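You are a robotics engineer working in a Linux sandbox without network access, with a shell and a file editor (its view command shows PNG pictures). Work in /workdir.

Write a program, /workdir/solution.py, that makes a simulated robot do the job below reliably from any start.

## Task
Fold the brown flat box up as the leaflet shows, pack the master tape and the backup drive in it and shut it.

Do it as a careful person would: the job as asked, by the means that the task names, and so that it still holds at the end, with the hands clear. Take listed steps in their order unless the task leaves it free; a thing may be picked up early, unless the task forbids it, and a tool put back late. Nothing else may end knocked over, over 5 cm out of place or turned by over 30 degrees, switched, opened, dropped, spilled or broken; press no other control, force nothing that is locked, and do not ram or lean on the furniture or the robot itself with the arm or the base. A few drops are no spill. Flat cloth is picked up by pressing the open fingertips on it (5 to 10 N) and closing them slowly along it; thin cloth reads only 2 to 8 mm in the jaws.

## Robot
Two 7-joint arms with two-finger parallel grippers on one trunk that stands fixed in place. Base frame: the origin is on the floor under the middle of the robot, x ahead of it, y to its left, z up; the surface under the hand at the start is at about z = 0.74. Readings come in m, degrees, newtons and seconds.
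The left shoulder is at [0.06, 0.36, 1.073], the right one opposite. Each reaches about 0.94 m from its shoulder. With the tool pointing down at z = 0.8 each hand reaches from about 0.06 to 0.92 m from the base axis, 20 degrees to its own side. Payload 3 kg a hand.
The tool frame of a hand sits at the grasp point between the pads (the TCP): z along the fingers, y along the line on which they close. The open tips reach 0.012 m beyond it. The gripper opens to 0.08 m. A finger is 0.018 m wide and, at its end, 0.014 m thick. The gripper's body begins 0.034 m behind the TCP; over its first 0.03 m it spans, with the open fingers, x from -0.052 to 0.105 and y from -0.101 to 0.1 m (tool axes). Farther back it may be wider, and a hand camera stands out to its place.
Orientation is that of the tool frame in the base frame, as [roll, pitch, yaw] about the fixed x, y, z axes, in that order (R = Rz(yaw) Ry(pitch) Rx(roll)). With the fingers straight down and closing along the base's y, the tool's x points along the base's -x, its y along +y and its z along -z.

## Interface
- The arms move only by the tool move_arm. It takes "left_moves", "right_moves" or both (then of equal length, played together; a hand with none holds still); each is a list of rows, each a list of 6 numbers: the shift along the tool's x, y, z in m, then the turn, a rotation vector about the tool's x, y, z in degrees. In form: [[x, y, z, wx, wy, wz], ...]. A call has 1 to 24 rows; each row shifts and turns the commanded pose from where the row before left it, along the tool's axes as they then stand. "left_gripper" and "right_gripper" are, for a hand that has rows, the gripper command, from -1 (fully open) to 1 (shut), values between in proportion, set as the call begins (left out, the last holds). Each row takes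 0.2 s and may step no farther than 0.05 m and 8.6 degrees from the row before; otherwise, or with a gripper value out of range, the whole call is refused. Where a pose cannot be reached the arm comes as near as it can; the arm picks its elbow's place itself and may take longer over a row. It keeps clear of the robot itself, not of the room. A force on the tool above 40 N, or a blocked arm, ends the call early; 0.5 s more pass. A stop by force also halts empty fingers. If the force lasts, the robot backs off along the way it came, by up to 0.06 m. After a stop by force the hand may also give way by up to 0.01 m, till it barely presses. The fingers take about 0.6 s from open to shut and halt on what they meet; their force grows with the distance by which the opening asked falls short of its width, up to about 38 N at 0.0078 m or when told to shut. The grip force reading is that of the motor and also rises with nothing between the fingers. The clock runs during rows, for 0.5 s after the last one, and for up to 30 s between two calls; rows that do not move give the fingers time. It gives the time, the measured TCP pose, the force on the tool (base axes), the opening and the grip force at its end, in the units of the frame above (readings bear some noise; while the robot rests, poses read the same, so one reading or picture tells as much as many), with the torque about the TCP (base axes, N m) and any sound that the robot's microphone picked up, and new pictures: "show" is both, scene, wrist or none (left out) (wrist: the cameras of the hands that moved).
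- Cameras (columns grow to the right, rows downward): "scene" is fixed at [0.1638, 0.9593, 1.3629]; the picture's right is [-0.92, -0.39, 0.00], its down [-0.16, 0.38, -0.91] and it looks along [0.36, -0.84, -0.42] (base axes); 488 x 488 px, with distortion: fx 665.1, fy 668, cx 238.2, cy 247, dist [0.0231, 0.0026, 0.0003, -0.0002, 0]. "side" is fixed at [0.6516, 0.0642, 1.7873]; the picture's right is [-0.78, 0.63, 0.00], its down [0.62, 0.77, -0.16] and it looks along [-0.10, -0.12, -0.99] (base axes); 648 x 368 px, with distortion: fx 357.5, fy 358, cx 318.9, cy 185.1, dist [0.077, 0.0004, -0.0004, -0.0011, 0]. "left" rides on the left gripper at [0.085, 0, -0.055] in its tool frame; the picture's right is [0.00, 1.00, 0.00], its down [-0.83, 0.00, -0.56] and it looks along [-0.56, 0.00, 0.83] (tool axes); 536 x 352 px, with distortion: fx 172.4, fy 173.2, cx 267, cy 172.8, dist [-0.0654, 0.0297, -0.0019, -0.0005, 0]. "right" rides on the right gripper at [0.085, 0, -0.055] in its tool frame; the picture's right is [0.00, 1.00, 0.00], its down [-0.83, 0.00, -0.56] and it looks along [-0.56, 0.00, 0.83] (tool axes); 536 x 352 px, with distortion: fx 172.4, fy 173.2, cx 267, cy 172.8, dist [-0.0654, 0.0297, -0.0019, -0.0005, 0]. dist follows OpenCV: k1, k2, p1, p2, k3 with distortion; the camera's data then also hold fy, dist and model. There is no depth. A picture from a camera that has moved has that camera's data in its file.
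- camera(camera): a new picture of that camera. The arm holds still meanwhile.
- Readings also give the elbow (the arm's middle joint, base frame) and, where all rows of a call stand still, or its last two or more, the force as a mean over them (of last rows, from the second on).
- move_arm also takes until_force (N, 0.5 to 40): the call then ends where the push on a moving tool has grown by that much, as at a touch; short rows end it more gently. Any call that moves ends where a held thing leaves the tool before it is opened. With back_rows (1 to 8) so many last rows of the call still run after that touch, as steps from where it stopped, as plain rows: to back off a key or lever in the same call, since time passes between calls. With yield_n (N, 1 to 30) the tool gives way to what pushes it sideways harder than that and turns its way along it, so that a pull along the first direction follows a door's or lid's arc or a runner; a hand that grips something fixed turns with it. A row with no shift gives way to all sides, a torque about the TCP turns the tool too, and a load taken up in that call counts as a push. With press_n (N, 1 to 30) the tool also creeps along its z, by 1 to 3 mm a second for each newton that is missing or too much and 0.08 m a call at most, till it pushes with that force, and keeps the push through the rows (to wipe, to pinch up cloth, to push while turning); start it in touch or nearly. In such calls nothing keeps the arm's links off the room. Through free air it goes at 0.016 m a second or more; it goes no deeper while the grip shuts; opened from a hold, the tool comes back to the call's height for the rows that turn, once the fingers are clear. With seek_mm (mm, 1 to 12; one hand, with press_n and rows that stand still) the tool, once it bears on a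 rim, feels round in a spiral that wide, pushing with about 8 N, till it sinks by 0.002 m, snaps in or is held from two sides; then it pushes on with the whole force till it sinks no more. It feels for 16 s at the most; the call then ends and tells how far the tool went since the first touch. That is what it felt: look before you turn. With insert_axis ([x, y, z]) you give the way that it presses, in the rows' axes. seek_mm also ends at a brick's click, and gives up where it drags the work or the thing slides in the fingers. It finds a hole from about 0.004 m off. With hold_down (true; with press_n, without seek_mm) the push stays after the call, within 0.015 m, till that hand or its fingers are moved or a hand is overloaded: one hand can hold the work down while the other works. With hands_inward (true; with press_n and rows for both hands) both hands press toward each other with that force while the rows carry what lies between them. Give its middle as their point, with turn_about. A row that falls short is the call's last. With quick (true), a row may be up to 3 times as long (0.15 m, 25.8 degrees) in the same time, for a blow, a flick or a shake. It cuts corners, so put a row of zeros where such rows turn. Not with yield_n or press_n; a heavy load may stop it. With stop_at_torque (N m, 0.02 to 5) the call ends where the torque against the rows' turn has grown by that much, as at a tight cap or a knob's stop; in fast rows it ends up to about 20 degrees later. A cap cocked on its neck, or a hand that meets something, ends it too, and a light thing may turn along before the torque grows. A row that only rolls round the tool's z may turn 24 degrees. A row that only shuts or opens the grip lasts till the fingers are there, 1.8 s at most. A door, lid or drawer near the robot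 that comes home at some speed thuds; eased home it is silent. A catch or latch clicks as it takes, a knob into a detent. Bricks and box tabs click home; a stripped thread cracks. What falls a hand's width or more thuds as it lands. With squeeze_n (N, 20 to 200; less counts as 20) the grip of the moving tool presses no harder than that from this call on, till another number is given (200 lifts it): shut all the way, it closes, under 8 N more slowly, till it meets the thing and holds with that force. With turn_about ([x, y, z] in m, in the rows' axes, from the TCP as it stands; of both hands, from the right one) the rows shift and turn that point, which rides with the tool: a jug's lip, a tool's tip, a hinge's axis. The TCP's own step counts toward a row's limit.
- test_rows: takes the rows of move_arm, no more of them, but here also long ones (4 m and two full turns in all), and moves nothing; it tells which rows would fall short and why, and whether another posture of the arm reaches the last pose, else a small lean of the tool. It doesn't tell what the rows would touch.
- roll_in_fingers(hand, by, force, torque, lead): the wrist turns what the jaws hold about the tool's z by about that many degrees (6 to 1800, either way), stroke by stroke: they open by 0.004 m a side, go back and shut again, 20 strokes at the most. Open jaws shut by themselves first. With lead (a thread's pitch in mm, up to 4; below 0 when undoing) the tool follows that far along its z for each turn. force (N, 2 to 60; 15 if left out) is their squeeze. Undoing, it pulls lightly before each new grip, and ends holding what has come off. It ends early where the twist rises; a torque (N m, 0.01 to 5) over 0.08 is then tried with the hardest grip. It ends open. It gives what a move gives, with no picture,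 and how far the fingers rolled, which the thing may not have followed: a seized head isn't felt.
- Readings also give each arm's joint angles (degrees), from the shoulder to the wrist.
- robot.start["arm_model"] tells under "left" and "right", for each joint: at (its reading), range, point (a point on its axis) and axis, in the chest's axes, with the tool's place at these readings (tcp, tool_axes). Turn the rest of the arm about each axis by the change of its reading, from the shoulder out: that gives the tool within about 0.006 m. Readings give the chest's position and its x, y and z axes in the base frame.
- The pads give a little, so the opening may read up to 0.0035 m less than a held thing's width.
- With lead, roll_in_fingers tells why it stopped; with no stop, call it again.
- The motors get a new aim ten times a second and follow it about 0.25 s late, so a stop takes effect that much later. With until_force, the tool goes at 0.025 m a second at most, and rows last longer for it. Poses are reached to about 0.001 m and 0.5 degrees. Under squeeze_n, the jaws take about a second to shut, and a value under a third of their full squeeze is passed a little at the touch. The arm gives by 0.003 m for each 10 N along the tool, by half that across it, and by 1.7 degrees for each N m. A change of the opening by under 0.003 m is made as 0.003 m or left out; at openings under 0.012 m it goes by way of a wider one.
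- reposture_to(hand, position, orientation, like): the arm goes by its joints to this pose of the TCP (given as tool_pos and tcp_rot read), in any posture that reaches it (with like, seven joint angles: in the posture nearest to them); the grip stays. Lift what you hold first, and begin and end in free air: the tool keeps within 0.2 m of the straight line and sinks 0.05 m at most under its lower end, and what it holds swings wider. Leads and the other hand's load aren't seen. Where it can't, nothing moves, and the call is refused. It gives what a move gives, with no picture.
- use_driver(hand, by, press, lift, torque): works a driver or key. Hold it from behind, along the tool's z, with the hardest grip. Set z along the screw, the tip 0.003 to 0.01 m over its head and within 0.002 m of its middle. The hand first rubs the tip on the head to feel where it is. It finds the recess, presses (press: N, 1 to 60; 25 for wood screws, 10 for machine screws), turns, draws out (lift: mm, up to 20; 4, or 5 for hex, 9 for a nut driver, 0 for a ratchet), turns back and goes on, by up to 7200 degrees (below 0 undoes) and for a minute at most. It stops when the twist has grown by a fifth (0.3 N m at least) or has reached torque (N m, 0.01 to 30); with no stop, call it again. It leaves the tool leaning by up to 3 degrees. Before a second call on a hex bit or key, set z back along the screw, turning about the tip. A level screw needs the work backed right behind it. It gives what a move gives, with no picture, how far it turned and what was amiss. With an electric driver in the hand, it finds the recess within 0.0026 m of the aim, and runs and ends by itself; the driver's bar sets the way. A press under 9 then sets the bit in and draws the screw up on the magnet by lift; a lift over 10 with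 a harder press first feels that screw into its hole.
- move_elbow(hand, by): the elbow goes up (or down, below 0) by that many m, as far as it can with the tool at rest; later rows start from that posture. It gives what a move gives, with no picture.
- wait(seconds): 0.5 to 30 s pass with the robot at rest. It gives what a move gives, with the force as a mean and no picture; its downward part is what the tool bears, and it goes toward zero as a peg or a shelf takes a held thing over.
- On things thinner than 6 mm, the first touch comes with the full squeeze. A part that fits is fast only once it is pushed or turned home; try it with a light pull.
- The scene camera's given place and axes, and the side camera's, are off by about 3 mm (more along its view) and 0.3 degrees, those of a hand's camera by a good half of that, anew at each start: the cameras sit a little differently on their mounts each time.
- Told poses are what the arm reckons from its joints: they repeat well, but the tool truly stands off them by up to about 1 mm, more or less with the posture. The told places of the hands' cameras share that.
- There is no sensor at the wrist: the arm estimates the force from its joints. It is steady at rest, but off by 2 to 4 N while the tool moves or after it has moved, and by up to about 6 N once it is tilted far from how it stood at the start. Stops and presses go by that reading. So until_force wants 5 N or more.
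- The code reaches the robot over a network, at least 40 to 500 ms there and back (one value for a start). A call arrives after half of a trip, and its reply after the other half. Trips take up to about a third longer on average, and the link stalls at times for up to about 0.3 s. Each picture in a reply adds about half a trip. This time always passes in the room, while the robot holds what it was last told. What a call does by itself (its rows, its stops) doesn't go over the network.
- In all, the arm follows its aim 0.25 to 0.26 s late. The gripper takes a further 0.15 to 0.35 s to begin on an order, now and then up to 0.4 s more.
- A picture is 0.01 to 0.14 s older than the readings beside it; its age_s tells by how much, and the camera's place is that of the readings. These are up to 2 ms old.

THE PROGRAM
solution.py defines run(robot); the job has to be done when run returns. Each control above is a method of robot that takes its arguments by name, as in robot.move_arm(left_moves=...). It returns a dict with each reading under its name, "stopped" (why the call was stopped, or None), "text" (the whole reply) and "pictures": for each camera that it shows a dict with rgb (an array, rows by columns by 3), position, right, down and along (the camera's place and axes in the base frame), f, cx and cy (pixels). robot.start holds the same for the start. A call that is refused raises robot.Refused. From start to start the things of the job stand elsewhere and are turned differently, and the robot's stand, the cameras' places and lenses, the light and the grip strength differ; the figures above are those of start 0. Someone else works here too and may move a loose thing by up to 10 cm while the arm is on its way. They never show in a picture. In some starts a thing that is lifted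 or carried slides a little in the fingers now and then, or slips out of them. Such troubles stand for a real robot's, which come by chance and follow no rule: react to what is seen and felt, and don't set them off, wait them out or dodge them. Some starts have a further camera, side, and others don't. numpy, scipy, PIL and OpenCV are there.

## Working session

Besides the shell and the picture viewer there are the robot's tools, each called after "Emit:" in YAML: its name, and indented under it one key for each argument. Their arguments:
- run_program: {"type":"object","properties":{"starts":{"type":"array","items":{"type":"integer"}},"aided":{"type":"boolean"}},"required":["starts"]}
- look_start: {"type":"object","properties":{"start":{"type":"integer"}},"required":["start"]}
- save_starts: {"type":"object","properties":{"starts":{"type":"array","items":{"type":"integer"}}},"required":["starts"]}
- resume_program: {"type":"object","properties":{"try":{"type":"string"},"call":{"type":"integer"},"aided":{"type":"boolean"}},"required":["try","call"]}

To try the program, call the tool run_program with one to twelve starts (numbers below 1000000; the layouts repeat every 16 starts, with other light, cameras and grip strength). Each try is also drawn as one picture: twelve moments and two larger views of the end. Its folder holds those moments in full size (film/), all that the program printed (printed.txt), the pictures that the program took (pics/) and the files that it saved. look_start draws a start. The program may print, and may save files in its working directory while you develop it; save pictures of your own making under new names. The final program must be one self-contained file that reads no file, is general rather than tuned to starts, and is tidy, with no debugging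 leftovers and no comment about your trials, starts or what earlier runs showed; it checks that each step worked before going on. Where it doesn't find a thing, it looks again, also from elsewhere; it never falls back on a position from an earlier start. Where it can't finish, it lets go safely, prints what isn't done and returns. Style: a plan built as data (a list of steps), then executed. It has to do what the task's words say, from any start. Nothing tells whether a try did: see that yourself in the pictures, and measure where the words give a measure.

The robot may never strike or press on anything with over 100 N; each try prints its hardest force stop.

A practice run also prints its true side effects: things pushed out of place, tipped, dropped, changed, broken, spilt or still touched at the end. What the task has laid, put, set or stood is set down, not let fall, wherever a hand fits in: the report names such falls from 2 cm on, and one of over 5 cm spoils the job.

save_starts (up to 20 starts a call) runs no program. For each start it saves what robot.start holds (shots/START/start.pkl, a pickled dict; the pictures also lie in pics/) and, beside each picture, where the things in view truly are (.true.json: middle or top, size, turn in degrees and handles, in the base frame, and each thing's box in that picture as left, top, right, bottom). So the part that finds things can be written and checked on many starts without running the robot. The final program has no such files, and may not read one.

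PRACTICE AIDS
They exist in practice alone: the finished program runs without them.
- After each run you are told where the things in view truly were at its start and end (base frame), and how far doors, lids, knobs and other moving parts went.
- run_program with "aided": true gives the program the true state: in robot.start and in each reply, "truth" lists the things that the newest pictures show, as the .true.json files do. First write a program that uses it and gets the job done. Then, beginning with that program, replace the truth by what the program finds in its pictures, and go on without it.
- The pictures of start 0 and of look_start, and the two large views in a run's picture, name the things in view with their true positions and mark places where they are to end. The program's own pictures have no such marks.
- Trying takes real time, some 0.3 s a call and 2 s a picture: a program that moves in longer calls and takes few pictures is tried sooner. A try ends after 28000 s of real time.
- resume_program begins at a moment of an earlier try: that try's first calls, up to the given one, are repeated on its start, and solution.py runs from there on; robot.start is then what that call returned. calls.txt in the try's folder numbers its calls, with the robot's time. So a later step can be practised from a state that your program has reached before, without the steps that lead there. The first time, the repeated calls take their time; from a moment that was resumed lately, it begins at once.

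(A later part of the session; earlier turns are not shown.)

Emit:
run_program:
  starts: [0,12,10]
  aided: true

```text
start 0: the program ran to its end; ended at 893 s after 450 calls; force stops 3, the hardest at 40 N; side effects: none; picture: runs/101_start0/film.png
truly, at the start (base frame, m): brown flat box middle [0.578, -0.058, 0.741], turned -84.0 degrees; master tape middle [0.588, 0.163, 0.748], turned -59.0 degrees; brown flat box inside top [0.58, -0.058, 0.743], turned -84.0 degrees; backup drive middle [0.759, 0.183, 0.749], turned 74.0 degrees; brown strip knob middle [0.618, 0.326, 0.749], turned -80.0 degrees; orange fader cap middle [0.618, 0.378, 0.748], turned -105.0 degrees; yellow key cap middle [0.678, 0.326, 0.747], turned -78.0 degrees; purple strip knob middle [0.558, 0.378, 0.749], turned -110.0 degrees; white strip knob middle [0.678, 0.378, 0.749], turned -65.0 degrees; red key cap middle [0.618, 0.43, 0.747], turned -78.0 degrees; brown strip knob middle [0.558, 0.43, 0.749], turned -125.0 degrees; green strip knob middle [0.678, 0.43, 0.749], turned -45.0 degrees; brown flat box right side middle [0.59, -0.166, 0.741], turned to 0.0 degrees (shut 90.0, open 0.0); brown flat box right back ear middle [0.687, -0.154, 0.741], turned to 0.0 degrees (shut 90.0, open 0.0); brown flat box right front ear middle [0.49, -0.177, 0.741], turned to -0.0 degrees (shut 90.0, open 0.0); brown flat box back wall middle [0.676, -0.047, 0.741], turned to -0.0 degrees (shut 90.0, open 0.0)
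truly, at the end (base frame, m): brown flat box middle [0.598, 0.002, 0.742], turned -95.0 degrees; master tape middle [0.465, 0.392, 0.748], turned 90.0 degrees; brown flat box inside top [0.6, 0.002, 0.743], turned -95.0 degrees; backup drive middle [0.454, 0.51, 0.749], turned 90.0 degrees; brown strip knob middle [0.558, 0.43, 0.749], turned -125.0 degrees; purple strip knob middle [0.558, 0.378, 0.749], turned -110.0 degrees; red key cap middle [0.618, 0.43, 0.747], turned -78.0 degrees; orange fader cap middle [0.618, 0.378, 0.748], turned -105.0 degrees; brown strip knob middle [0.618, 0.326, 0.749], turned -80.0 degrees; green strip knob middle [0.678, 0.43, 0.749], turned -45.0 degrees; white strip knob middle [0.678, 0.378, 0.749], turned -65.0 degrees
truly, parts that move: brown flat box right side turns from 90 (shut) to 0 (open) degrees: 0 at the start, 0 to 161.6 on the way, 87.3 at the end; brown flat box right back ear turns from 90 (shut) to 0 (open) degrees: 0 at the start, -78.9 to 159 on the way, 80.6 at the end; brown flat box right front ear turns from 90 (shut) to 0 (open) degrees: -0 at the start, -78.9 to 158.2 on the way, 80.1 at the end; brown flat box back wall turns from 90 (shut) to 0 (open) degrees: -0 at the start, -0.2 to 0.2 on the way, 0.2 at the end; brown flat box right lid wing turns from 90 (shut) to 0 (open) degrees: 0 at the start, 0 to 0.3 on the way, 0.3 at the end; brown flat box front wall turns from 90 (shut) to 0 (open) degrees: -0 at the start, -0.9 to 3.3 on the way, -0.8 at the end; brown flat box wall top turns from 90 (shut) to 0 (open) degrees: -0 at the start, -0 to 13.9 on the way, 3.6 at the end; brown flat box inner wall turns from 90 (shut) to 0 (open) degrees: 0 at the start, 0 to 139.2 on the way, 71.2 at the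 end
  the right hand stopped in row 6 (right hand): the force on the tool passed its
  the right hand stopped in row 6 (right hand): the force on the tool passed its
  the right hand stopped in row 4 (right hand): the force on the tool passed its
  the box does not stay where it is
  the right hand stopped in row 14 (right hand): the arm was blocked (forearm on
  the box does not stay where it is
not done: raise the front wall

start 12: the program ran to its end; ended at 338 s after 188 calls; force stops 2, the hardest at 40 N; side effects: none; picture: runs/101_start12/film.png
truly, at the start (base frame, m): brown flat box middle [0.426, -0.099, 0.741], turned -68.0 degrees; master tape middle [0.457, 0.114, 0.748], turned -167.0 degrees; brown flat box inside top [0.427, -0.099, 0.743], turned -68.0 degrees; backup drive middle [0.639, 0.129, 0.749], turned 164.0 degrees; brown flat box right back ear middle [0.557, -0.162, 0.741], turned to 0.0 degrees (shut 90.0, open 0.0); brown flat box right side middle [0.467, -0.199, 0.741], turned to 0.0 degrees (shut 90.0, open 0.0); brown flat box right lid wing middle [0.643, -0.116, 0.741], turned to 0.0 degrees (shut 90.0, open 0.0); brown flat box back wall middle [0.517, -0.062, 0.741], turned to -0.0 degrees (shut 90.0, open 0.0); green strip knob middle [0.528, 0.28, 0.749], turned -45.0 degrees; white strip knob middle [0.528, 0.228, 0.749], turned -65.0 degrees; brown flat box lid middle [0.603, -0.026, 0.741], turned to 0.0 degrees (shut 90.0, open 0.0); yellow key cap middle [0.528, 0.176, 0.747], turned -78.0 degrees; red key cap middle [0.468, 0.28, 0.747], turned -78.0 degrees; orange fader cap middle [0.468, 0.228, 0.748], turned -105.0 degrees; brown strip knob middle [0.468, 0.176, 0.749], turned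 -80.0 degrees; brown flat box right front ear middle [0.374, -0.237, 0.741], turned to -0.0 degrees (shut 90.0, open 0.0)
truly, at the end (base frame, m): brown flat box middle [0.431, -0.102, 0.741], turned -67.0 degrees; master tape middle [0.327, 0.531, 0.748], turned 0.0 degrees; brown flat box inside top [0.432, -0.102, 0.743], turned -67.0 degrees; backup drive middle [0.351, 0.282, 0.749], turned -120.0 degrees; channel strip plinth middle [0.463, 0.54, 0.782], turned -90.0 degrees; brown strip knob middle [0.408, 0.28, 0.749], turned -125.0 degrees; red key cap middle [0.468, 0.28, 0.747], turned -78.0 degrees; purple strip knob middle [0.408, 0.228, 0.749], turned -110.0 degrees; brown flat box right front ear middle [0.381, -0.241, 0.742], turned to 0.0 degrees (shut 90.0, open 0.0); channel strip hood middle [0.583, 0.54, 0.765], turned -90.0 degrees; green strip knob middle [0.528, 0.28, 0.749], turned -45.0 degrees; orange fader cap middle [0.468, 0.228, 0.748], turned -105.0 degrees; white strip knob middle [0.528, 0.228, 0.749], turned -65.0 degrees; leaflet middle [0.672, -0.567, 0.873], turned -108.0 degrees; brown flat box right side middle [0.473, -0.202, 0.742], turned to 0.2 degrees (shut 90.0, open 0.0); brown strip knob middle [0.468, 0.176, 0.749], turned -80.0 degrees
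truly, parts that move: brown flat box right back ear turns from 90 (shut) to 0 (open) degrees: 0 at the start, 0 to 0.1 on the way, 0.1 at the end; brown flat box right side turns from 90 (shut) to 0 (open) degrees: 0 at the start, 0 to 0.2 on the way, 0.2 at the end; brown flat box right lid wing turns from 90 (shut) to 0 (open) degrees: 0 at the start, 0 to 0 on the way, 0 at the end; brown flat box back wall turns from 90 (shut) to 0 (open) degrees: -0 at the start, -0 to 0.1 on the way, 0 at the end; brown flat box lid turns from 90 (shut) to 0 (open) degrees: 0 at the start, -0.1 to 0 on the way, -0 at the end; brown flat box right front ear turns from 90 (shut) to 0 (open) degrees: -0 at the start, -0 to -0 on the way, 0 at the end; brown flat box lid flap turns from 90 (shut) to 0 (open) degrees: 0 at the start, 0 to 0 on the way, -0 at the end; brown flat box left back ear turns from 90 (shut) to 0 (open) degrees: 0 at the start, -1.7 to 0.2 on the way, -1.3 at the end
  the left hand stopped in row 6 (left hand): the force on the tool passed its l
  the left hand stopped in row 4 (left hand): the force on the tool passed its l
  the left hand fell short
  the left hand fell short
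not done: fold up the left side

start 10: the program ran to its end; ended at 1842 s after 877 calls; force stops 5, the hardest at 40 N; side effects: none; picture: runs/101_start10/film.png
truly, at the start (base frame, m): brown flat box middle [0.53, -0.04, 0.741], turned -106.0 degrees; master tape middle [0.394, 0.157, 0.748], turned 11.0 degrees; brown flat box inside top [0.531, -0.041, 0.743], turned -106.0 degrees; backup drive middle [0.562, 0.208, 0.749], turned 60.0 degrees; leaflet middle [0.63, -0.42, 0.873], turned -98.0 degrees; brown strip knob middle [0.468, 0.326, 0.749], turned -80.0 degrees; orange fader cap middle [0.468, 0.378, 0.748], turned -105.0 degrees; white strip knob middle [0.528, 0.378, 0.749], turned -65.0 degrees; brown flat box right back ear middle [0.594, -0.171, 0.741], turned to 0.0 degrees (shut 90.0, open 0.0); purple strip knob middle [0.408, 0.378, 0.749], turned -110.0 degrees; yellow key cap middle [0.528, 0.326, 0.747], turned -78.0 degrees; brown flat box right lid wing middle [0.689, -0.189, 0.741], turned to 0.0 degrees (shut 90.0, open 0.0); red key cap middle [0.468, 0.43, 0.747], turned -78.0 degrees; green strip knob middle [0.528, 0.43, 0.749], turned -45.0 degrees; brown strip knob middle [0.408, 0.43, 0.749], turned -125.0 degrees; brown flat box back wall middle [0.624, -0.068, 0.741], turned to -0.0 degrees (shut 90.0, open 0.0)
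truly, at the end (base frame, m): brown flat box middle [0.496, -0.022, 0.741], turned -66.0 degrees; master tape middle [0.474, 0.015, 0.751], turned 25.0 degrees; brown flat box inside top [0.498, -0.021, 0.743], turned -66.0 degrees; backup drive middle [0.507, -0.052, 0.752], turned -155.0 degrees; brown strip knob middle [0.408, 0.43, 0.749], turned -125.0 degrees; purple strip knob middle [0.408, 0.378, 0.749], turned -110.0 degrees; red key cap middle [0.468, 0.43, 0.747], turned -78.0 degrees; orange fader cap middle [0.468, 0.378, 0.748], turned -105.0 degrees; leaflet middle [0.63, -0.42, 0.873], turned -98.0 degrees; brown strip knob middle [0.468, 0.326, 0.749], turned -80.0 degrees; green strip knob middle [0.528, 0.43, 0.749], turned -45.0 degrees; white strip knob middle [0.528, 0.378, 0.749], turned -65.0 degrees; yellow key cap middle [0.528, 0.326, 0.747], turned -78.0 degrees; channel strip plinth middle [0.463, 0.69, 0.782], turned -90.0 degrees
truly, parts that move: brown flat box right back ear turns from 90 (shut) to 0 (open) degrees: 0 at the start, -78.8 to 160.7 on the way, 85.4 at the end; brown flat box right lid wing turns from 90 (shut) to 0 (open) degrees: 0 at the start, 0 to 172 on the way, 96.4 at the end; brown flat box back wall turns from 90 (shut) to 0 (open) degrees: -0 at the start, -0.7 to 60.5 on the way, 34.9 at the end; brown flat box lid turns from 90 (shut) to 0 (open) degrees: 0 at the start, -0.2 to 32.1 on the way, 14.7 at the end; brown flat box right side turns from 90 (shut) to 0 (open) degrees: 0 at the start, 0 to 161.7 on the way, 90.2 at the end; brown flat box lid flap turns from 90 (shut) to 0 (open) degrees: 0 at the start, 0 to 115.2 on the way, 57.8 at the end; brown flat box left front ear turns from 90 (shut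) to 0 (open) degrees: -0 at the start, -78.9 to 159.7 on the way, 89.6 at the end; brown flat box right front ear turns from 90 (shut) to 0 (open) degrees: -0 at the start, -78.9 to 158.7 on the way, 89.6 at the end
  the left hand stopped in row 6 (left hand): the force on the tool passed its l
  the left hand stopped in row 3 (right hand): the force on the tool passed its 
  the right hand stopped in row 4 (right hand): the force on the tool passed its
  the right hand stopped in row 6 (right hand): the force on the tool passed its
  the right hand stopped in row 4 (right hand): the force on the tool passed its
  the right hand fell short
  the left hand stopped in row 13 (left hand): the arm was blocked; the commande
  the left hand stopped in row 13 (left hand): the arm was blocked; the commande
  the left hand stopped in row 13 (left hand): the arm was blocked; the commande
  the left hand stopped in row 2 (left hand): the arm was blocked (hand on somet
not done: shut the lid
```

```bash
cd /workdir; S=10 W=125 G="STOP|TXT|NOT OK|place|REF|SND|ELB|real" ./L 0 | sed 's/(the readings.*//; s/the force on the tool passed its limit//' | head -50; S=10 W=140 ./L 0 | awk '/raise the back wall/{f=1} f' | grep see | head -14
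```

```text
== runs/101_start10
10 place [526.5 -40 -105.3] [-19 -9 99 69] -> 0:520,-8,-105 6:520,16,-75 12:412,4,-70 15:496,-20,-65 min -11.0
41 place [526.5 -40 -105.3] [-19 -9 99 69] -> 0:520,-8,-105 6:520,16,-75 12:412,4,-70 15:496,-20,-65 min -11.0
106 STOP in row 6 (left hand):  at 40 N 
138 STOP in row 3 (right hand):  at 40 N 
164 STOP in row 4 (right hand):  at 40 N 
227 -> turn in the right front ear NOT OK
315 -> turn in the left back ear NOT OK
335 -> turn in the left back ear NOT OK
355 place [503.8 56.3 -105.2] [31 -7 87 -6] -> 0:520,28,-75 3:412,4,-70 6:496,-20,-65 min -11.0
386 STOP in row 6 (right hand):  at 40 N 
420 -> crease the inner wall NOT OK
445 -> crease the inner wall NOT OK
445 place [530.6 29.2 -74.9] [3 -1 99 38] -> 0:520,28,-75 3:412,4,-70 6:496,-20,-65 min -11.0
496 STOP in row 4 (right hand):  at 40 N 
572 SND heard: click, click
581 place [521.5 24.3 -75.7] [5 -112 99 -59] -> 0:412,4,-70 3:496,-20,-65 min -11.0
591 TXT right hand out of reach, approached as far as the arm can: row 2 (row 2: joint 6 at its end (1 is at the shoulder); s
596 place [425.5 6.8 -70.3] [95 -7 99 48] -> 0:412,4,-70 3:496,-20,-65 min -11.0
630 TXT right hand out of reach, approached as far as the arm can: row 4 (row 4: the arm would meet the other arm; short by 0
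697 place [412.6 2.5 -69.5] [76 -7 99 26] -> 0:496,-20,-65 min -11.0
740 -> raise the back wall NOT OK
816 REFUSED reposture_to was refused: it found no way there; nothing moved
817 STOP in row 13 (left hand): the arm was blocked; the commanded pose is now the measured one
817 TXT left hand out of reach, approached as far as the arm can: row 13 (row 13: the arm is stretched; short by 0.012 m and 
832 REFUSED reposture_to was refused: it found no way there; nothing moved
833 STOP in row 13 (left hand): the arm was blocked; the commanded pose is now the measured one
833 TXT left hand out of reach, approached as far as the arm can: row 13 (row 13: the arm is stretched; short by 0.013 m and 
848 REFUSED reposture_to was refused: it found no way there; nothing moved
849 STOP in row 13 (left hand): the arm was blocked; the commanded pose is now the measured one
849 TXT left hand out of reach, approached as far as the arm can: row 13 (row 13: the arm is stretched; short by 0.014 m and 
850 STOP (left hand): the arm was blocked; the commanded pose is now the measured one
851 STOP in row 4 (left hand): the arm was blocked; the commanded pose is now the measured one
865 REFUSED reposture_to was refused: it found no way there; nothing moved
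866 TXT left hand out of reach, approached as far as the arm can: row 13 (row 13: the arm is stretched; short by 0.015 m and 
867 TXT left hand out of reach, approached as far as the arm can: row 1 (row 1: the arm is stretched; short by 0.016 m and 5.
868 STOP in row 2 (left hand): the arm was blocked (hand on something outside); the commanded pose is now the measured one
877 real 2002s
699 see box 1 [415 2 -70] q0.78 err [2.5 1.2 -0.7] WT 90/79 IW 89/100 
712 see box 1 [494 -20 -65] q0.91 err [-0.8 0.8 -0.3] WT 90/79 IW 89/100 
719 see box 1 [492 -21 -65] q0.83 err [-2.8 0.2 -0.4] WT 90/79 IW 89/100 
740 see box 1 [495 -21 -65] q0.87 err [0 -0.7 -0.4] BW 27/33 LID 19/11 LW 101/90 WT 90/79 IW 89/100 
746 see box 1 [496 -19 -66] q0.83 err [1 1.4 -0.5] LID 19/11 LW 101/90 WT 90/79 IW 89/100 
764 see box 1 [495 -20 -65] q0.89 err [0.1 -0.9 -0.5] BW 30/35 LID 22/15 LW 101/91 WT 91/79 IW 89/100 
765 see box 1 [495 -20 -65] q0.89 err [0.1 -0.8 -0.5] LW 101/91 WT 91/79 IW 89/100 
770 see master 1 [616 373 -60] q0.85 err [-1.2 2.7 -0 ] 
788 see master 1 [479 18 -155] q0.62 err [4.9 2.5 0.4] 
792 see box 1 [495 -20 -65] q0.87 err [0.1 -1 -0.3] LW 101/91 WT 91/79 IW 89/100 
796 see backup 1 [344 521 0] q0.86 err [3.1 0.5 0 ] 
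808 see backup 1 [506 -52 24] q0.86 err [-1.2 -0.2 -1.1] 
812 see box 1 [497 -23 -65] q0.87 err [0.8 -1 0.6] LW 101/91 WT 91/79 IW 89/100 
824 see box 2 [497 -23 -65] q0.90 err [1.1 -0.8 0.6] BW 30/35 LID 22/15 LW 98/91 WT 91/79 IW 89/100 4.7s
```

```bash
cd /workdir; S=12 W=150 ./L 0 | awk '/fold up the left side/{f=1} f' | sed 's/(the readings.*//; s/the force on the tool passed its limit//' | head -14;  S=0 W=150 ./L 0 | awk '/crease the inner/{f=1} f' | sed 's/(the readings.*//; s/the force on the tool passed its limit//' | head -24
```

```text
77 ## fold up the left side [145s]
81 see box 1 [425 -100 -68] q0.93 err [-1.1 -0.5 0.5] 
89 STOP in row 6 (left hand):  at 40 N 
89 ## the left hand stopped in row 6 (left hand):  at 40 [164s]
102 see box 2 [427 -103 -67] q0.78 err [-0.5 -1.5 -0.1] LS 0/0 
102 ## fold up the left side [185s]
107 see box 1 [427 -102 -67] q0.92 err [-0.9 -0.9 -0.1] 
114 STOP in row 4 (left hand):  at 40 N 
114 ## the left hand stopped in row 4 (left hand):  at 40 [206s]
126 see box 2 [428 -102 -67] q0.78 err [-0.5 -1.1 -0.1] LS 0/0 
126 ## fold up the left side [227s]
131 see box 1 [427 -102 -67] q0.92 err [-0.5 -0.6 -0.1] 
143 TXT left hand out of reach, approached as far as the arm can: row 20 (row 20: the arm would meet the other arm; short by 0.005 m and 1.0 degrees)
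143 ## the left hand fell short [258s]
254 ## crease the inner wall [488s]
258 see box 1 [584 4 -95] q0.88 err [0.5 -0.2 -0 ] 
269 STOP in row 6 (right hand):  at 40 N 
269 ## the right hand stopped in row 6 (right hand):  at [512s]
281 see box 2 [588 2 -95] q0.91 err [-0.2 -0.8 -0.2] IW 0/-0 
281 ## crease the inner wall [535s]
286 see box 1 [588 3 -95] q0.85 err [0.1 0.4 0.1] 
297 TXT right hand out of reach, approached as far as the arm can: row 5 (row 5: the arm would meet the other arm; short by 0.009 m and 6.0 degrees)
300 TXT right hand out of reach, approached as far as the arm can: row 23 (row 23: the arm would meet the other arm; short by 0.005 m and 0.0 degrees)
308 see box 1 [592 4 -95] q0.91 err [-0.7 0.7 0 ] IW 70/71 
308 -> crease the inner wall OK
308 ## raise the front wall [585s]
313 see box 1 [593 3 -95] q0.83 err [-0.2 0.4 -0.1] 
320 STOP in row 4 (right hand):  at 40 N 
320 ## the right hand stopped in row 4 (right hand):  at [608s]
332 see box 2 [598 1 -95] q0.70 err [0 -1 -0.3] FW 80/-0 
332 ## raise the front wall [631s]
337 see box 1 [550 6 -95] q0.43 err [-47.8 4.2 -0.1] FW 80/-1 
343 see box 2 [598 1 -95] q0.70 err [0.2 -1.2 -0.2] FW 80/-1 
348 see box 1 [550 6 -95] q0.44 err [-47.9 4 -0.3] FW 80/-1 
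354 see box 2 [598 1 -95] q0.70 err [0.3 -1.2 -0.3] FW 80/-1 
359 see box 1 [550 7 -95] q0.43 err [-48.1 4.6 -0.4] FW 80/-1 
365 see box 2 [598 1 -95] q0.70 err [0.3 -1 -0.3] FW 80/-1 
370 see box 1 [550 6 -95] q0.45 err [-48 4.5 -0.3] FW 80/-1 
```

```bash
cd /workdir; ls; wc -l src/*.py; cat src/1_geo.py
```

```text
L
__pycache__
dev
pics
rooms
runs
shots
solution.py
src
start0
tmp
  233 src/1_geo.py
  202 src/2_see.py
  137 src/3_room.py
  187 src/4_arm.py
  272 src/5_job.py
  476 src/6_act.py
   90 src/7_plan.py
  114 src/dev.py
    9 src/mk.py
   15 src/tr.py
    9 src/tr2.py
    5 src/x.py
   23 src/y.py
 1772 total
"""Fold a flat mailer box, pack a master tape and a backup drive in it and shut it.

Lengths are in mm, angles in degrees, forces in N. Places are in the robot's axes, with heights counted
from the table. The box's frame has its origin under the middle of the base, x across the box and y
towards the lid.
"""
import itertools
import math
from collections import Counter, namedtuple
from contextlib import suppress

import cv2
import numpy as np
from scipy.optimize import least_squares
from scipy.spatial.transform import Rotation


class Trouble(Exception):
    """A move or a look did not go as planned."""


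class Slipped(Trouble):
    """What the jaws held has left them."""


# ---------------------------------------------------------------------------------------- geometry

UP = np.array([0.0, 0.0, 1.0])
TIP = (0, 0, 12)      # tool frame: the middle of the finger ends
TOE = (-9, 0, 12)     # their edge on the far side from the camera
HEEL = (9, 0, 12)     # their edge on the camera's side


def vec(*values):
    return np.array(values, float)


def sin(angle):
    return np.sin(np.radians(angle))


def cos(angle):
    return np.cos(np.radians(angle))


def heading(angle):
    return vec(cos(angle), sin(angle), 0)


def wrap(angle):
    return (angle + 180) % 360 - 180


def unit(v):
    return v / np.maximum(np.linalg.norm(v, axis=-1, keepdims=True), 1e-9)


def rotation(rotvec):
    return Rotation.from_rotvec(rotvec, degrees=True).as_matrix()


def tool_axes(facing, lean=(0, 0)):
    """Fingers down, the camera on the side `facing`, the wrist leaning towards +x and +y by `lean`."""
    return rotation([-lean[1], lean[0], 0]) @ rotation(UP * facing) @ np.diag([1.0, -1, -1])


def tool_angles(axes, middle):
    """The inverse of tool_axes, as [facing, lean x, lean y], with facing within 180 of `middle`."""
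    up = -axes[:, 2]
    lean = unit(up[:2]) * math.degrees(math.atan2(math.hypot(up[0], up[1]), up[2]))
    x = rotation([lean[1], -lean[0], 0]) @ axes[:, 0]
    return vec(middle + wrap(math.degrees(math.atan2(x[1], x[0])) - middle), *lean)


Pose = namedtuple('Pose', 'p axes')


def stance(point, facing, lean=(0, 0), at=TIP):
    """The pose of the tool that puts its point `at` on `point`."""
    axes = tool_axes(facing, lean[:2])
    return Pose(vec(*point) - axes @ at, axes)


def raised(pose, z):
    return Pose(vec(pose.p[0], pose.p[1], z), pose.axes)


class Frame:
    """A place on the table. Called with a pose in its own axes, it gives that pose in the robot's."""

    def __init__(self, x, y, yaw, z=0):
        self.origin, self.axes = vec(x, y, z), rotation(UP * yaw)

    def __call__(self, pose):
        return Pose(self.origin + self.axes @ pose.p, self.axes @ pose.axes)

    def local(self, pose):
        return Pose(self.axes.T @ (pose.p - self.origin), self.axes.T @ pose.axes)


# ------------------------------------------------------------------------------------------ things

# A panel leaves its parent in the direction `out`, at a crease that lies `hinge` from the origin in
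# that direction. Its outline is convex and is given as it lies in the flat blank.
Panel = namedtuple('Panel', 'parent out hinge outline')


def both_sides(*half):
    return list(half) + [(-x, y) for x, y in reversed(half)]


def box_panels():
    panels = {
        'base': Panel(None, 0, 0, both_sides((86.5, -76.5), (86.5, 76.5))),
        'front wall': Panel('base', -90, 76.5, both_sides((86, -119), (86, -76.5))),
        'wall top': Panel('front wall', -90, 119, both_sides((83, -126), (83, -119))),
        'inner wall': Panel('wall top', -90, 126, both_sides((80.5, -167.5), (82.5, -126))),
        'back wall': Panel('base', 90, 76.5, both_sides((86, 76.5), (86, 119.5))),
        'lid': Panel('back wall', 90, 119.5, both_sides((82.3, 119.5), (82.3, 262.5))),
        'flap': Panel('lid', 90, 262.5, both_sides((77, 262.5), (66, 296.5))),
    }
    side = [(86.5, -73), (129.5, -73), (129.5, 73), (86.5, 73)]
    front_ear = [(89, -73), (89, -128), (117, -128), (127, -109), (127, -73)]
    back_ear = [(89, 73), (127, 73), (127, 103), (118, 122), (89, 122)]
    wing = [(82.3, 123), (92, 127), (100, 135), (116, 161), (116, 245), (82.3, 257)]
    for name, sign, out in (('left', -1, 180), ('right', 1, 0)):
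        panels[f'{name} side'] = Panel('base', out, 86.5, np.multiply(side, (sign, 1)))
        panels[f'{name} front ear'] = Panel(f'{name} side', -90, 73, np.multiply(front_ear, (sign, 1)))
        panels[f'{name} back ear'] = Panel(f'{name} side', 90, 73, np.multiply(back_ear, (sign, 1)))
        panels[f'{name} wing'] = Panel('lid', out, 82.3, np.multiply(wing, (sign, 1)))
    return panels


PANELS = box_panels()

# Colours are log(red / green), log(blue / green) and log brightness, less those of the table.
TABLE, CARD = vec(0, 0, 0), vec(0.31, -0.165, 0.05)
ORANGE, BLUE, LABEL = vec(0.74, -0.45, -0.1), vec(0.02, 0.2, -0.3), vec(0.12, 0.1, 0.5)
SHADED_CARD, GREY = vec(0.45, -0.28, -0.7), vec(0.15, 0.03, -0.3)
COLOURS = np.array([TABLE, CARD, SHADED_CARD, ORANGE, BLUE, LABEL, GREY])

Goods = namedtuple('Goods', 'length width height colour')
GOODS = {'master tape': Goods(80, 56, 17, BLUE), 'backup drive': Goods(100, 50, 18, ORANGE)}


class Thing:
    """A tree of flat panels. Its state is a dict of x, y, yaw, z and the angle of each crease."""

    def __init__(self, name, panels, thickness, colour, shows):
        self.name, self.panels, self.thickness, self.colour = name, panels, thickness, colour
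        self.shows = vec(*shows)  # how much each of COLOURS speaks for this thing
        self.names = list(panels)
        self.state = dict.fromkeys(['x', 'y', 'yaw', 'z'] + self.names[1:], 0.0)
        self.corners, faces, samples = [], [], []
        for index, panel in enumerate(panels.values()):
            ring = np.c_[panel.outline, np.zeros(len(panel.outline))]
            self.corners.append(np.r_[ring, ring + UP * thickness])
            planes = [(*UP, thickness), (*-UP, 0)]
            for a, b in zip(ring, np.roll(ring, -1, 0)):
                normal = unit(np.cross(b - a, UP))
                normal *= np.sign(normal @ (a - ring.mean(0)))
                planes.append((*normal, normal @ a))
                count = max(1, round(np.linalg.norm(b - a) / 6))
                samples += [(index, *(a + (b - a) * (i + 0.5) / count + UP * z), *unit(b - a))
                            for i in range(count) for z in (0, thickness)]
            faces.append(planes + planes[:1] * (8 - len(planes)))
        self.faces, samples = np.array(faces), np.array(samples)
        self.owner, self.points, self.tangents = samples[:, 0].astype(int), samples[:, 1:4], samples[:, 4:]

    @property
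    def place(self):
        return vec(self.state['x'], self.state['y'], self.state['yaw'])

    @property
    def frame(self):
        return Frame(*self.place, self.state['z'])

    def placed(self, state):
        """The axes and the shift that take each panel from the flat blank to where it is."""
        frame = Frame(state['x'], state['y'], state['yaw'], state['z'])
        moves = [(frame.axes, frame.origin)]
        for name in self.names[1:]:
            panel = self.panels[name]
            axes, shift = moves[self.names.index(panel.parent)]
            fold = rotation(heading(panel.out - 90) * state[name])
            hinge = heading(panel.out) * panel.hinge + UP * self.thickness / 2
            moves.append((axes @ fold, shift + axes @ (hinge - fold @ hinge)))
        return np.array([m[0] for m in moves]), np.array([m[1] for m in moves])

    def rim(self, state, which=slice(None)):
        """Points along the edges of the panels, and the direction of the edge at each."""
        axes, shifts = (a[self.owner[which]] for a in self.placed(state))
        return (np.einsum('nij,nj->ni', axes, self.points[which]) + shifts,
                np.einsum('nij,nj->ni', axes, self.tangents[which]))

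    def hulls(self, state):
        return [corners @ axes.T + shift for corners, axes, shift in zip(self.corners, *self.placed(state))]

    def hanging_on(self, creases):
        """For each panel, whether one of these creases moves it."""
        moved = set(creases)
        for name, panel in self.panels.items():
            if panel.parent in moved:
                moved.add(name)
        return np.array([name in moved for name in self.names])

    def cast(self, state, eye, rays, ground):
        """How far each ray gets, and the colour that it should show."""
        axes, shifts = self.placed(state)
        normals = np.einsum('pij,pfj->pfi', axes, self.faces[..., :3])
        gaps = self.faces[..., 3] + np.einsum('pfi,pi->pf', normals, shifts - eye)
        slopes = (rays @ normals.reshape(-1, 3).T + 1e-12).reshape(len(rays), *gaps.shape)
        reach = gaps / slopes
        entries = np.where(slopes < 0, reach, -np.inf)
        depth = entries.max(2)
        depth[(depth < 0) | (depth > np.where(slopes > 0, reach, np.inf).min(2))] = np.inf
        ray, panel = np.arange(len(rays)), depth.argmin(1)
        face, depth = entries[ray, panel].argmax(1), depth[ray, panel]
        light = np.where(face < 2, 0.45 + 0.55 * np.clip(normals[panel, face, 2], 0, 1), 0.6)
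        return depth, np.where(np.isfinite(depth)[:, None], self.colour + np.outer(np.log(light), UP), ground)


def new_box():
    return Thing('box', PANELS, 3, CARD, (0, 1, 1, 0.5, 0.3, 0.3, 0.2))


def new_goods(name):
    length, width, height, colour = GOODS[name]
    top = Panel(None, 0, 0, both_sides((length / 2, -width / 2), (length / 2, width / 2)))
    shows = (0, 0, 0.3, 1, 0, 0.5, 0.3) if colour is ORANGE else (0, 0, 0, 0, 1, 0.8, 0.4)
    return Thing(name, {'body': top}, height, colour, shows)
```

```bash
cd /workdir; cat src/4_arm.py; cat src/3_room.py
```

```text
# ---------------------------------------------------------------------------------------- the arms

TABLE_HEIGHT = 740


class Arm:
    """The joints of one arm, for choosing a posture that keeps it off the other arm and off the room's wall."""

    def __init__(self, start, name):
        model, chest = start['arm_model'][name], vec(*start['chest axes']).T
        origin = vec(*start['chest position']) - UP * TABLE_HEIGHT / 1000
        self.side, self.at = -SIDE[name], vec(*model['at'])
        self.least, self.most = vec(*model['range']).T + [[8], [-8]]
        self.points = (vec(*model['point']) @ chest.T + origin) * 1000
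        self.axes = unit(vec(*model['axis']) @ chest.T)
        self.tool = Pose((chest @ model['tcp'] + origin) * 1000, chest @ vec(*model['tool_axes']).T)

    def forward(self, joints):
        axes, shift = np.eye(3), np.zeros(3)
        for turn, point in zip(rotation(self.axes * (joints - self.at)[:, None]), self.points):
            axes, shift = axes @ turn, shift + axes @ (point - turn @ point)
        return Pose(axes @ self.tool.p + shift, axes @ self.tool.axes)

    def posture(self, pose):
        """The joints for this pose. The nearer the hand is to the middle, the more the elbow swings outward."""
        swing = np.interp(self.side * pose.p[1], (0, 300), (55, 15))

        def misses(joints):
            tool = self.forward(joints)
            turn = Rotation.from_matrix(tool.axes.T @ pose.axes).as_rotvec(degrees=True)
            return np.r_[tool.p - pose.p, 3 * turn, (joints[2] - swing) / 10]

        roll = self.side * (tool_angles(pose.axes, 180 - 110 * self.side)[0] - 180) + 70
        guess = np.clip(vec(-10, 35, swing, 115, -40, 55, roll), self.least + 1, self.most - 1)
        return least_squares(misses, guess, bounds=(self.least, self.most), max_nfev=60).x


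class Link:
    """The line to the robot, with its last reply and the clicks heard so far."""

    def __init__(self, robot):
        self.robot, self.last, self.clicks = robot, robot.start, 0

    def call(self, control, **arguments):
        try:
            reply = getattr(self.robot, control)(**arguments)
        except self.robot.Refused as refusal:
            raise Trouble(f'{control} was refused: {refusal}') from refusal
        self.last = {**self.last, **reply}
        self.clicks += sum(line.count('click') for line in reply['text'].splitlines() if 'heard' in line)
        return reply


class Hand:
    """One hand, moved by poses in the robot's frame. `aim` is the pose that it was last sent to."""

    def __init__(self, link, name):
        self.link, self.name = link, name
        self.arm, self.lens = Arm(link.last, name), Lens()
        self.offset = UP * TABLE_HEIGHT  # what the arm's own reckoning adds to a place
        self.aim = self.pose
        self.astray = False  # whether a row fell short, so that the arm's own aim is not known

    def reading(self, key):
        return self.link.last[f'{self.name}_{key}']

    @property
    def pose(self):
        return Pose(vec(*self.reading('tool_pos')) * 1000 - self.offset,
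                    Rotation.from_euler('xyz', self.reading('tcp_rot'), degrees=True).as_matrix())

    @property
    def opening(self):
        return self.reading('grip_width') * 1000

    def view(self):
        picture = self.link.call('camera', camera=self.name)['pictures'][self.name]
        picture = {**picture, 'position': vec(*picture['position']) * 1000 - self.offset}
        return View(picture, self.lens, self.pose, self.opening)

    def correct(self, error):
        """Take account of the hand's places having been reckoned too great by this much."""
        self.offset = self.offset + error
        self.aim = Pose(self.aim.p - error, self.aim.axes)

    def send(self, rows, jaws=None, **options):
        """One call of move_arm; says whether it was stopped. Only a stop that was asked for is no trouble."""
        options[f'{self.name}_moves'] = rows
        if jaws is not None:
            options[f'{self.name}_gripper'] = float(np.clip(1 - jaws / 40, -1, 1))
        if 'press_n' in options:
            options['insert_axis'] = (-self.aim.axes[2]).tolist()
        reply = self.link.call('move_arm', **options)
        stopped, self.astray = reply['stopped'], self.astray or 'out of reach' in reply['text']
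        if stopped or 'press_n' in options:
            self.aim = self.pose
        if stopped and 'until_force' not in options:
            raise (Slipped if 'left the tool' in stopped else Trouble)(f'the {self.name} hand {stopped}')
        return bool(stopped)

    def rows(self, poses, step=40, turn=7.5):
        """Rows of at most `step` and `turn` that lead through the poses."""
        rows, at = [], self.aim
        for pose in poses:
            a, b = (np.r_[q.p, tool_angles(q.axes, FACING[self.name])] for q in (at, pose))
            count = max(np.linalg.norm((b - a)[:3]) / step, np.linalg.norm((b - a)[3:]) / turn)
            for value in np.linspace(a, b, max(1, math.ceil(count - 1e-6)) + 1)[1:]:
                to = Pose(value[:3], tool_axes(value[3], value[4:]))
                rows.append(np.r_[at.axes.T @ (to.p - at.p) / 1000,
                                  Rotation.from_matrix(at.axes.T @ to.axes).as_rotvec(degrees=True)].tolist())
                at = to
        return rows

    def go(self, *poses, step=40, turn=7.5, **options):
        """Pass through the poses; says whether the hand stopped at a touch."""
        rows = self.rows(poses, step, turn)
        for first in range(0, len(rows), 24):
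            if self.send(rows[first:first + 24], **options):
                return True
        self.aim = self.pose if 'press_n' in options else poses[-1]
        if np.linalg.norm(self.pose.p - poses[-1].p) > 18:
            self.aim = self.pose
            raise Trouble(f'the {self.name} hand fell short')
        return False

    def move(self, *poses, **options):
        """Go through free air, and make up for what the hand is off at the end."""
        if self.astray:
            self.aim, self.astray = self.pose, False
        self.go(*poses, **options)
        twist = Rotation.from_matrix(self.pose.axes.T @ self.aim.axes).magnitude()
        if np.linalg.norm(self.pose.p - self.aim.p) > 1.5 or math.degrees(twist) > 1:
            self.aim = self.pose
            self.go(poses[-1])

    def shift(self, by, **options):
        return self.go(Pose(self.aim.p + by, self.aim.axes), **options)

    def fly(self, pose):
        """Go to the pose by the joints, so that the arm arrives in a known posture."""
        try:
            stopped = self.link.call(
                'reposture_to', hand=self.name, position=((pose.p + self.offset) / 1000).tolist(),
                orientation=Rotation.from_matrix(pose.axes).as_euler('xyz', degrees=True).tolist(),
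                like=self.arm.posture(pose).tolist())['stopped']
        except Trouble:
            return self.move(pose, step=20)
        self.aim = self.pose if stopped else pose
        if stopped:
            raise Trouble(f'the {self.name} hand {stopped}')

    def stay(self, rows, jaws=None, **options):
        self.send([[0] * 6] * rows, jaws, **options)

    def open(self, width):
        """Bring the empty jaws to this width."""
        for _ in range(4):
            if abs(self.opening - width) < 3:
                return
            self.stay(2, width, squeeze_n=200)
        if abs(self.opening - width) >= 3:
            raise Trouble(f'the {self.name} jaws are held up')

    def grasp(self, squeeze):
        """Shut the jaws until they stand still, and give their opening."""
        self.stay(3, 0, squeeze_n=squeeze)
        for _ in range(4):
            before = self.opening
            self.stay(1)
            if before - self.opening < 0.5:
                break
        return self.opening

    def touch(self, depth=16):
        """Sink until the hand meets something."""
        if not self.shift(-UP * depth, step=3, until_force=6):
            raise Trouble(f'the {self.name} hand met nothing')

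    def bear(self, force):
        """Lean on what is under the hand with this force."""
        for _ in range(6):
            missing = force - self.reading('force')[2]
            if abs(missing) < 2:
                return
            self.shift(-UP * np.clip(missing / 3.3, -6, 6), step=2)


# ---------------------------------------------------------------------------------------- the room

LEFT, RIGHT = 'left', 'right'
OTHER = {LEFT: RIGHT, RIGHT: LEFT}
SIDE = {LEFT: -1, RIGHT: 1}         # the box's x on the side of each hand
FACING = {LEFT: 70, RIGHT: 290}     # the middle of the facings that each wrist can turn to
HAND_BALLS = [(0, -78, -62, 30), (0, 78, -62, 30), (92, 0, -67, 20), (-38, 0, -65, 20),
              (0, 0, -150, 55), (0, 0, -210, 75)]  # the hand without its fingers: x, y, z and radius
LOW = 28            # things up to this height are low
HOVER = 130         # a hand travels this high over the box,
ALOFT = 330         # and this high over everything


def distances(taken):
    """The distance of each cell from the taken ones, negative inside them."""
    outside, inside = (cv2.distanceTransform(m.astype(np.uint8), cv2.DIST_L2, 5) for m in (~taken, taken))
    return np.clip(outside - inside, -200, 200) * CELL


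def footprint(hulls, margin=0):
    cells = np.zeros(GRID.shape[:2], np.uint8)
    for hull in hulls:
        fill_hull(cells, (hull[:, 1::-1] - CORNER[::-1]) / CELL)
    return distances(cells > 0) <= margin


class Needs:
    """The room that some work takes, in the frame of the thing that is worked on.

    `stances` are pairs of a hand and a pose, `outline` is the thing's own extent and `feet` are the
    points that need the table under them. `skew` is how far the box may be turned from facing the robot.
    """

    def __init__(self, stances=(), outline=(), feet=(), skew=360, shut=False):
        self.stances, self.feet, self.skew = list(stances), np.reshape(feet, (-1, 2)), skew
        hand = np.r_[[(0, side * (7 if shut else 47), 4, 11) for side in (-1, 1)], HAND_BALLS]
        balls = [np.c_[pose.p + hand[:, :3] @ pose.axes.T, hand[:, 3]] for _, pose in stances]
        self.balls = np.concatenate(balls + [np.array([(x, y, 0, 5) for x, y in outline]).reshape(-1, 4)])


def outline(thing, angles):
    """Points round the thing as it is seen from above, in its own frame."""
    points = np.concatenate(thing.hulls({**angles, 'x': 0, 'y': 0, 'yaw': 0, 'z': 0}))
    ring = cv2.convexHull(points[:, :2].astype(np.float32))[:, 0]
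    return np.concatenate([np.linspace(a, b, 1 + int(np.linalg.norm(b - a) / 30), endpoint=False)
                           for a, b in zip(ring, np.roll(ring, -1, 0))])


class Room:
    """The table's edge and what stands on the table, carved out of several views."""

    def __init__(self, views, box, goods, shoulders):
        self.shoulders = shoulders
        free = np.zeros((2, *GRID.shape[:2]), bool)
        for view in views:
            clear = cv2.erode(np.uint8(view.bare), np.ones((3, 3)))
            blank = np.zeros_like(clear)
            for hull in box.hulls(box.state):
                fill_hull(blank, view.pixels(hull))
            for level, (height, image) in enumerate(((0, clear), (45, clear | cv2.dilate(blank, np.ones((5, 5)))))):
                free[level] |= view.sample(np.float32(image * ~view.blank), grid_at(height)) > 0.5
        table = GRID[cv2.erode(free[0].astype(np.uint8), np.ones((9, 9))) > 0]
        self.edge, self.wall = np.percentile(table, 0.3, axis=0) - 4 * CELL
        free[0] |= footprint(box.hulls(box.state), 8) | footprint([t.hulls(t.state)[0] for t in goods], 12)
        free[0] |= (GRID[..., 0] < self.edge + 12) & (GRID[..., 0] > 190) & (GRID[..., 1] > self.wall)
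        self.fixed_low, self.fixed_tall = (cv2.morphologyEx(np.uint8(taken), cv2.MORPH_OPEN, np.ones((2, 2))) > 0
                                           for taken in (~free[0], ~free[0] & ~free[1]))
        self.mind()

    def mind(self, low=False, tall=False):
        """From now on, keep clear of these cells too."""
        self.low, self.tall = distances(self.fixed_low | low | tall), distances(self.fixed_tall | tall)

    @staticmethod
    def read(cells, points):
        index = np.clip(np.round((points[..., :2] - CORNER) / CELL), 0, np.subtract(cells.shape, 1)).astype(int)
        return cells[index[..., 0], index[..., 1]]

    def margins(self, needs, places):
        """For each place (x, y, yaw), what is to spare: from low things, tall things, the edge, in reach."""
        c, s = cos(places[:, 2:]), sin(places[:, 2:])

        def spread(points):
            x, y = np.reshape(points, (-1, np.shape(points)[-1])).T[:2]
            return np.stack([places[:, :1] + c * x - s * y, places[:, 1:2] + s * x + c * y], -1)

        def turn(direction):
            return np.c_[spread(direction)[:, 0] - places[:, :2], np.full(len(places), direction[2])]

        balls, bottom, radius = spread(needs.balls), needs.balls[:, 2] - needs.balls[:, 3], needs.balls[:, 3]
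        tall = [self.read(self.tall, balls) - radius - 12]
        reach = [needs.skew * 4 + 10 - 4 * abs(wrap(places[:, 2] + 88))]
        for hand, pose in needs.stances:
            back, shoulder = turn(-pose.axes[:, 2]), self.shoulders[hand]
            flange = turn(pose.p) + places * (1, 1, 0) + 207 * back - shoulder
            wrist = flange - 88 * unit(flange - back * (flange * back).sum(1)[:, None])
            span, facing = np.linalg.norm(wrist, axis=1), places[:, 2] + tool_angles(pose.axes, 0)[0]
            middle = FACING[hand] - SIDE[hand] * 0.15 * (flange[:, 0] - 520)
            tall.append(self.read(self.tall, wrist + shoulder) - 40)
            reach += [700 - span, span - 240, 2 * (168 - abs(wrap(facing - middle)))]
        kinds = ((self.read(self.low, balls) - radius - 8)[:, bottom < LOW], np.column_stack(tall),
                 spread(needs.feet)[..., 0] - self.edge - 12, np.column_stack(reach))
        return np.stack([kind.min(1, initial=99) for kind in kinds], 1)

    def places(self, yaws):
        return np.array(list(itertools.product(np.arange(self.edge - 30, 850, 10), range(-400, 560, 10), yaws)))

    def route(self, needs, start, goal, pivot=(0, 0, 0), care=(1, 1, 1, 1), turnable=None):
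        """The three legs of a way: straight to where there is room to turn, round `pivot`, straight to the goal.

        `care` weighs the four margins. `turnable` gives a further margin for the places of the turn.
        """
        turning = turned(start, pivot, np.linspace(0, goal[2] - start[2], 13))
        direct = (goal - turning[-1])[:2]
        spots = [(0, 0), direct, *(direct / 2 + list(itertools.product(range(-160, 161, 32), repeat=2)))]
        turning = turning + np.array([(x, y, 0) for x, y in spots])[:, None]
        legs = np.linspace(start, turning[:, 0], 8, axis=1), turning, np.linspace(turning[:, -1], goal, 8, axis=1)
        ways = np.concatenate(legs, 1)
        risks = (np.maximum(12 - self.margins(needs, ways.reshape(-1, 3)), 0) ** 2 @ care).reshape(len(ways), -1)
        if turnable:
            risks[:, 8:21] += 10 * np.maximum(12 - turnable(turning.reshape(-1, 3)), 0).reshape(len(ways), -1) ** 2
        costs = (np.linalg.norm(np.diff(ways, axis=1) * (1, 1, 3), axis=2) * (1 + risks[:, 1:] / 30)).sum(1)
        costs[0] = 0.8 * costs[0] - 30
        return [leg[costs.argmin()] for leg in legs]


def turned(place, pivot, angles):
    """The places that a thing passes as it turns by these angles round one of its points."""
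    yaws = place[2] + angles
    return np.c_[place[:2] + ((rotation(UP * place[2]) - rotation(np.outer(yaws, UP))) @ pivot)[:, :2], yaws]


def without_halts(legs):
    way = np.concatenate(legs)
    return way[np.linalg.norm(np.diff(way, axis=0, append=np.inf), axis=1) > 0.01]
```

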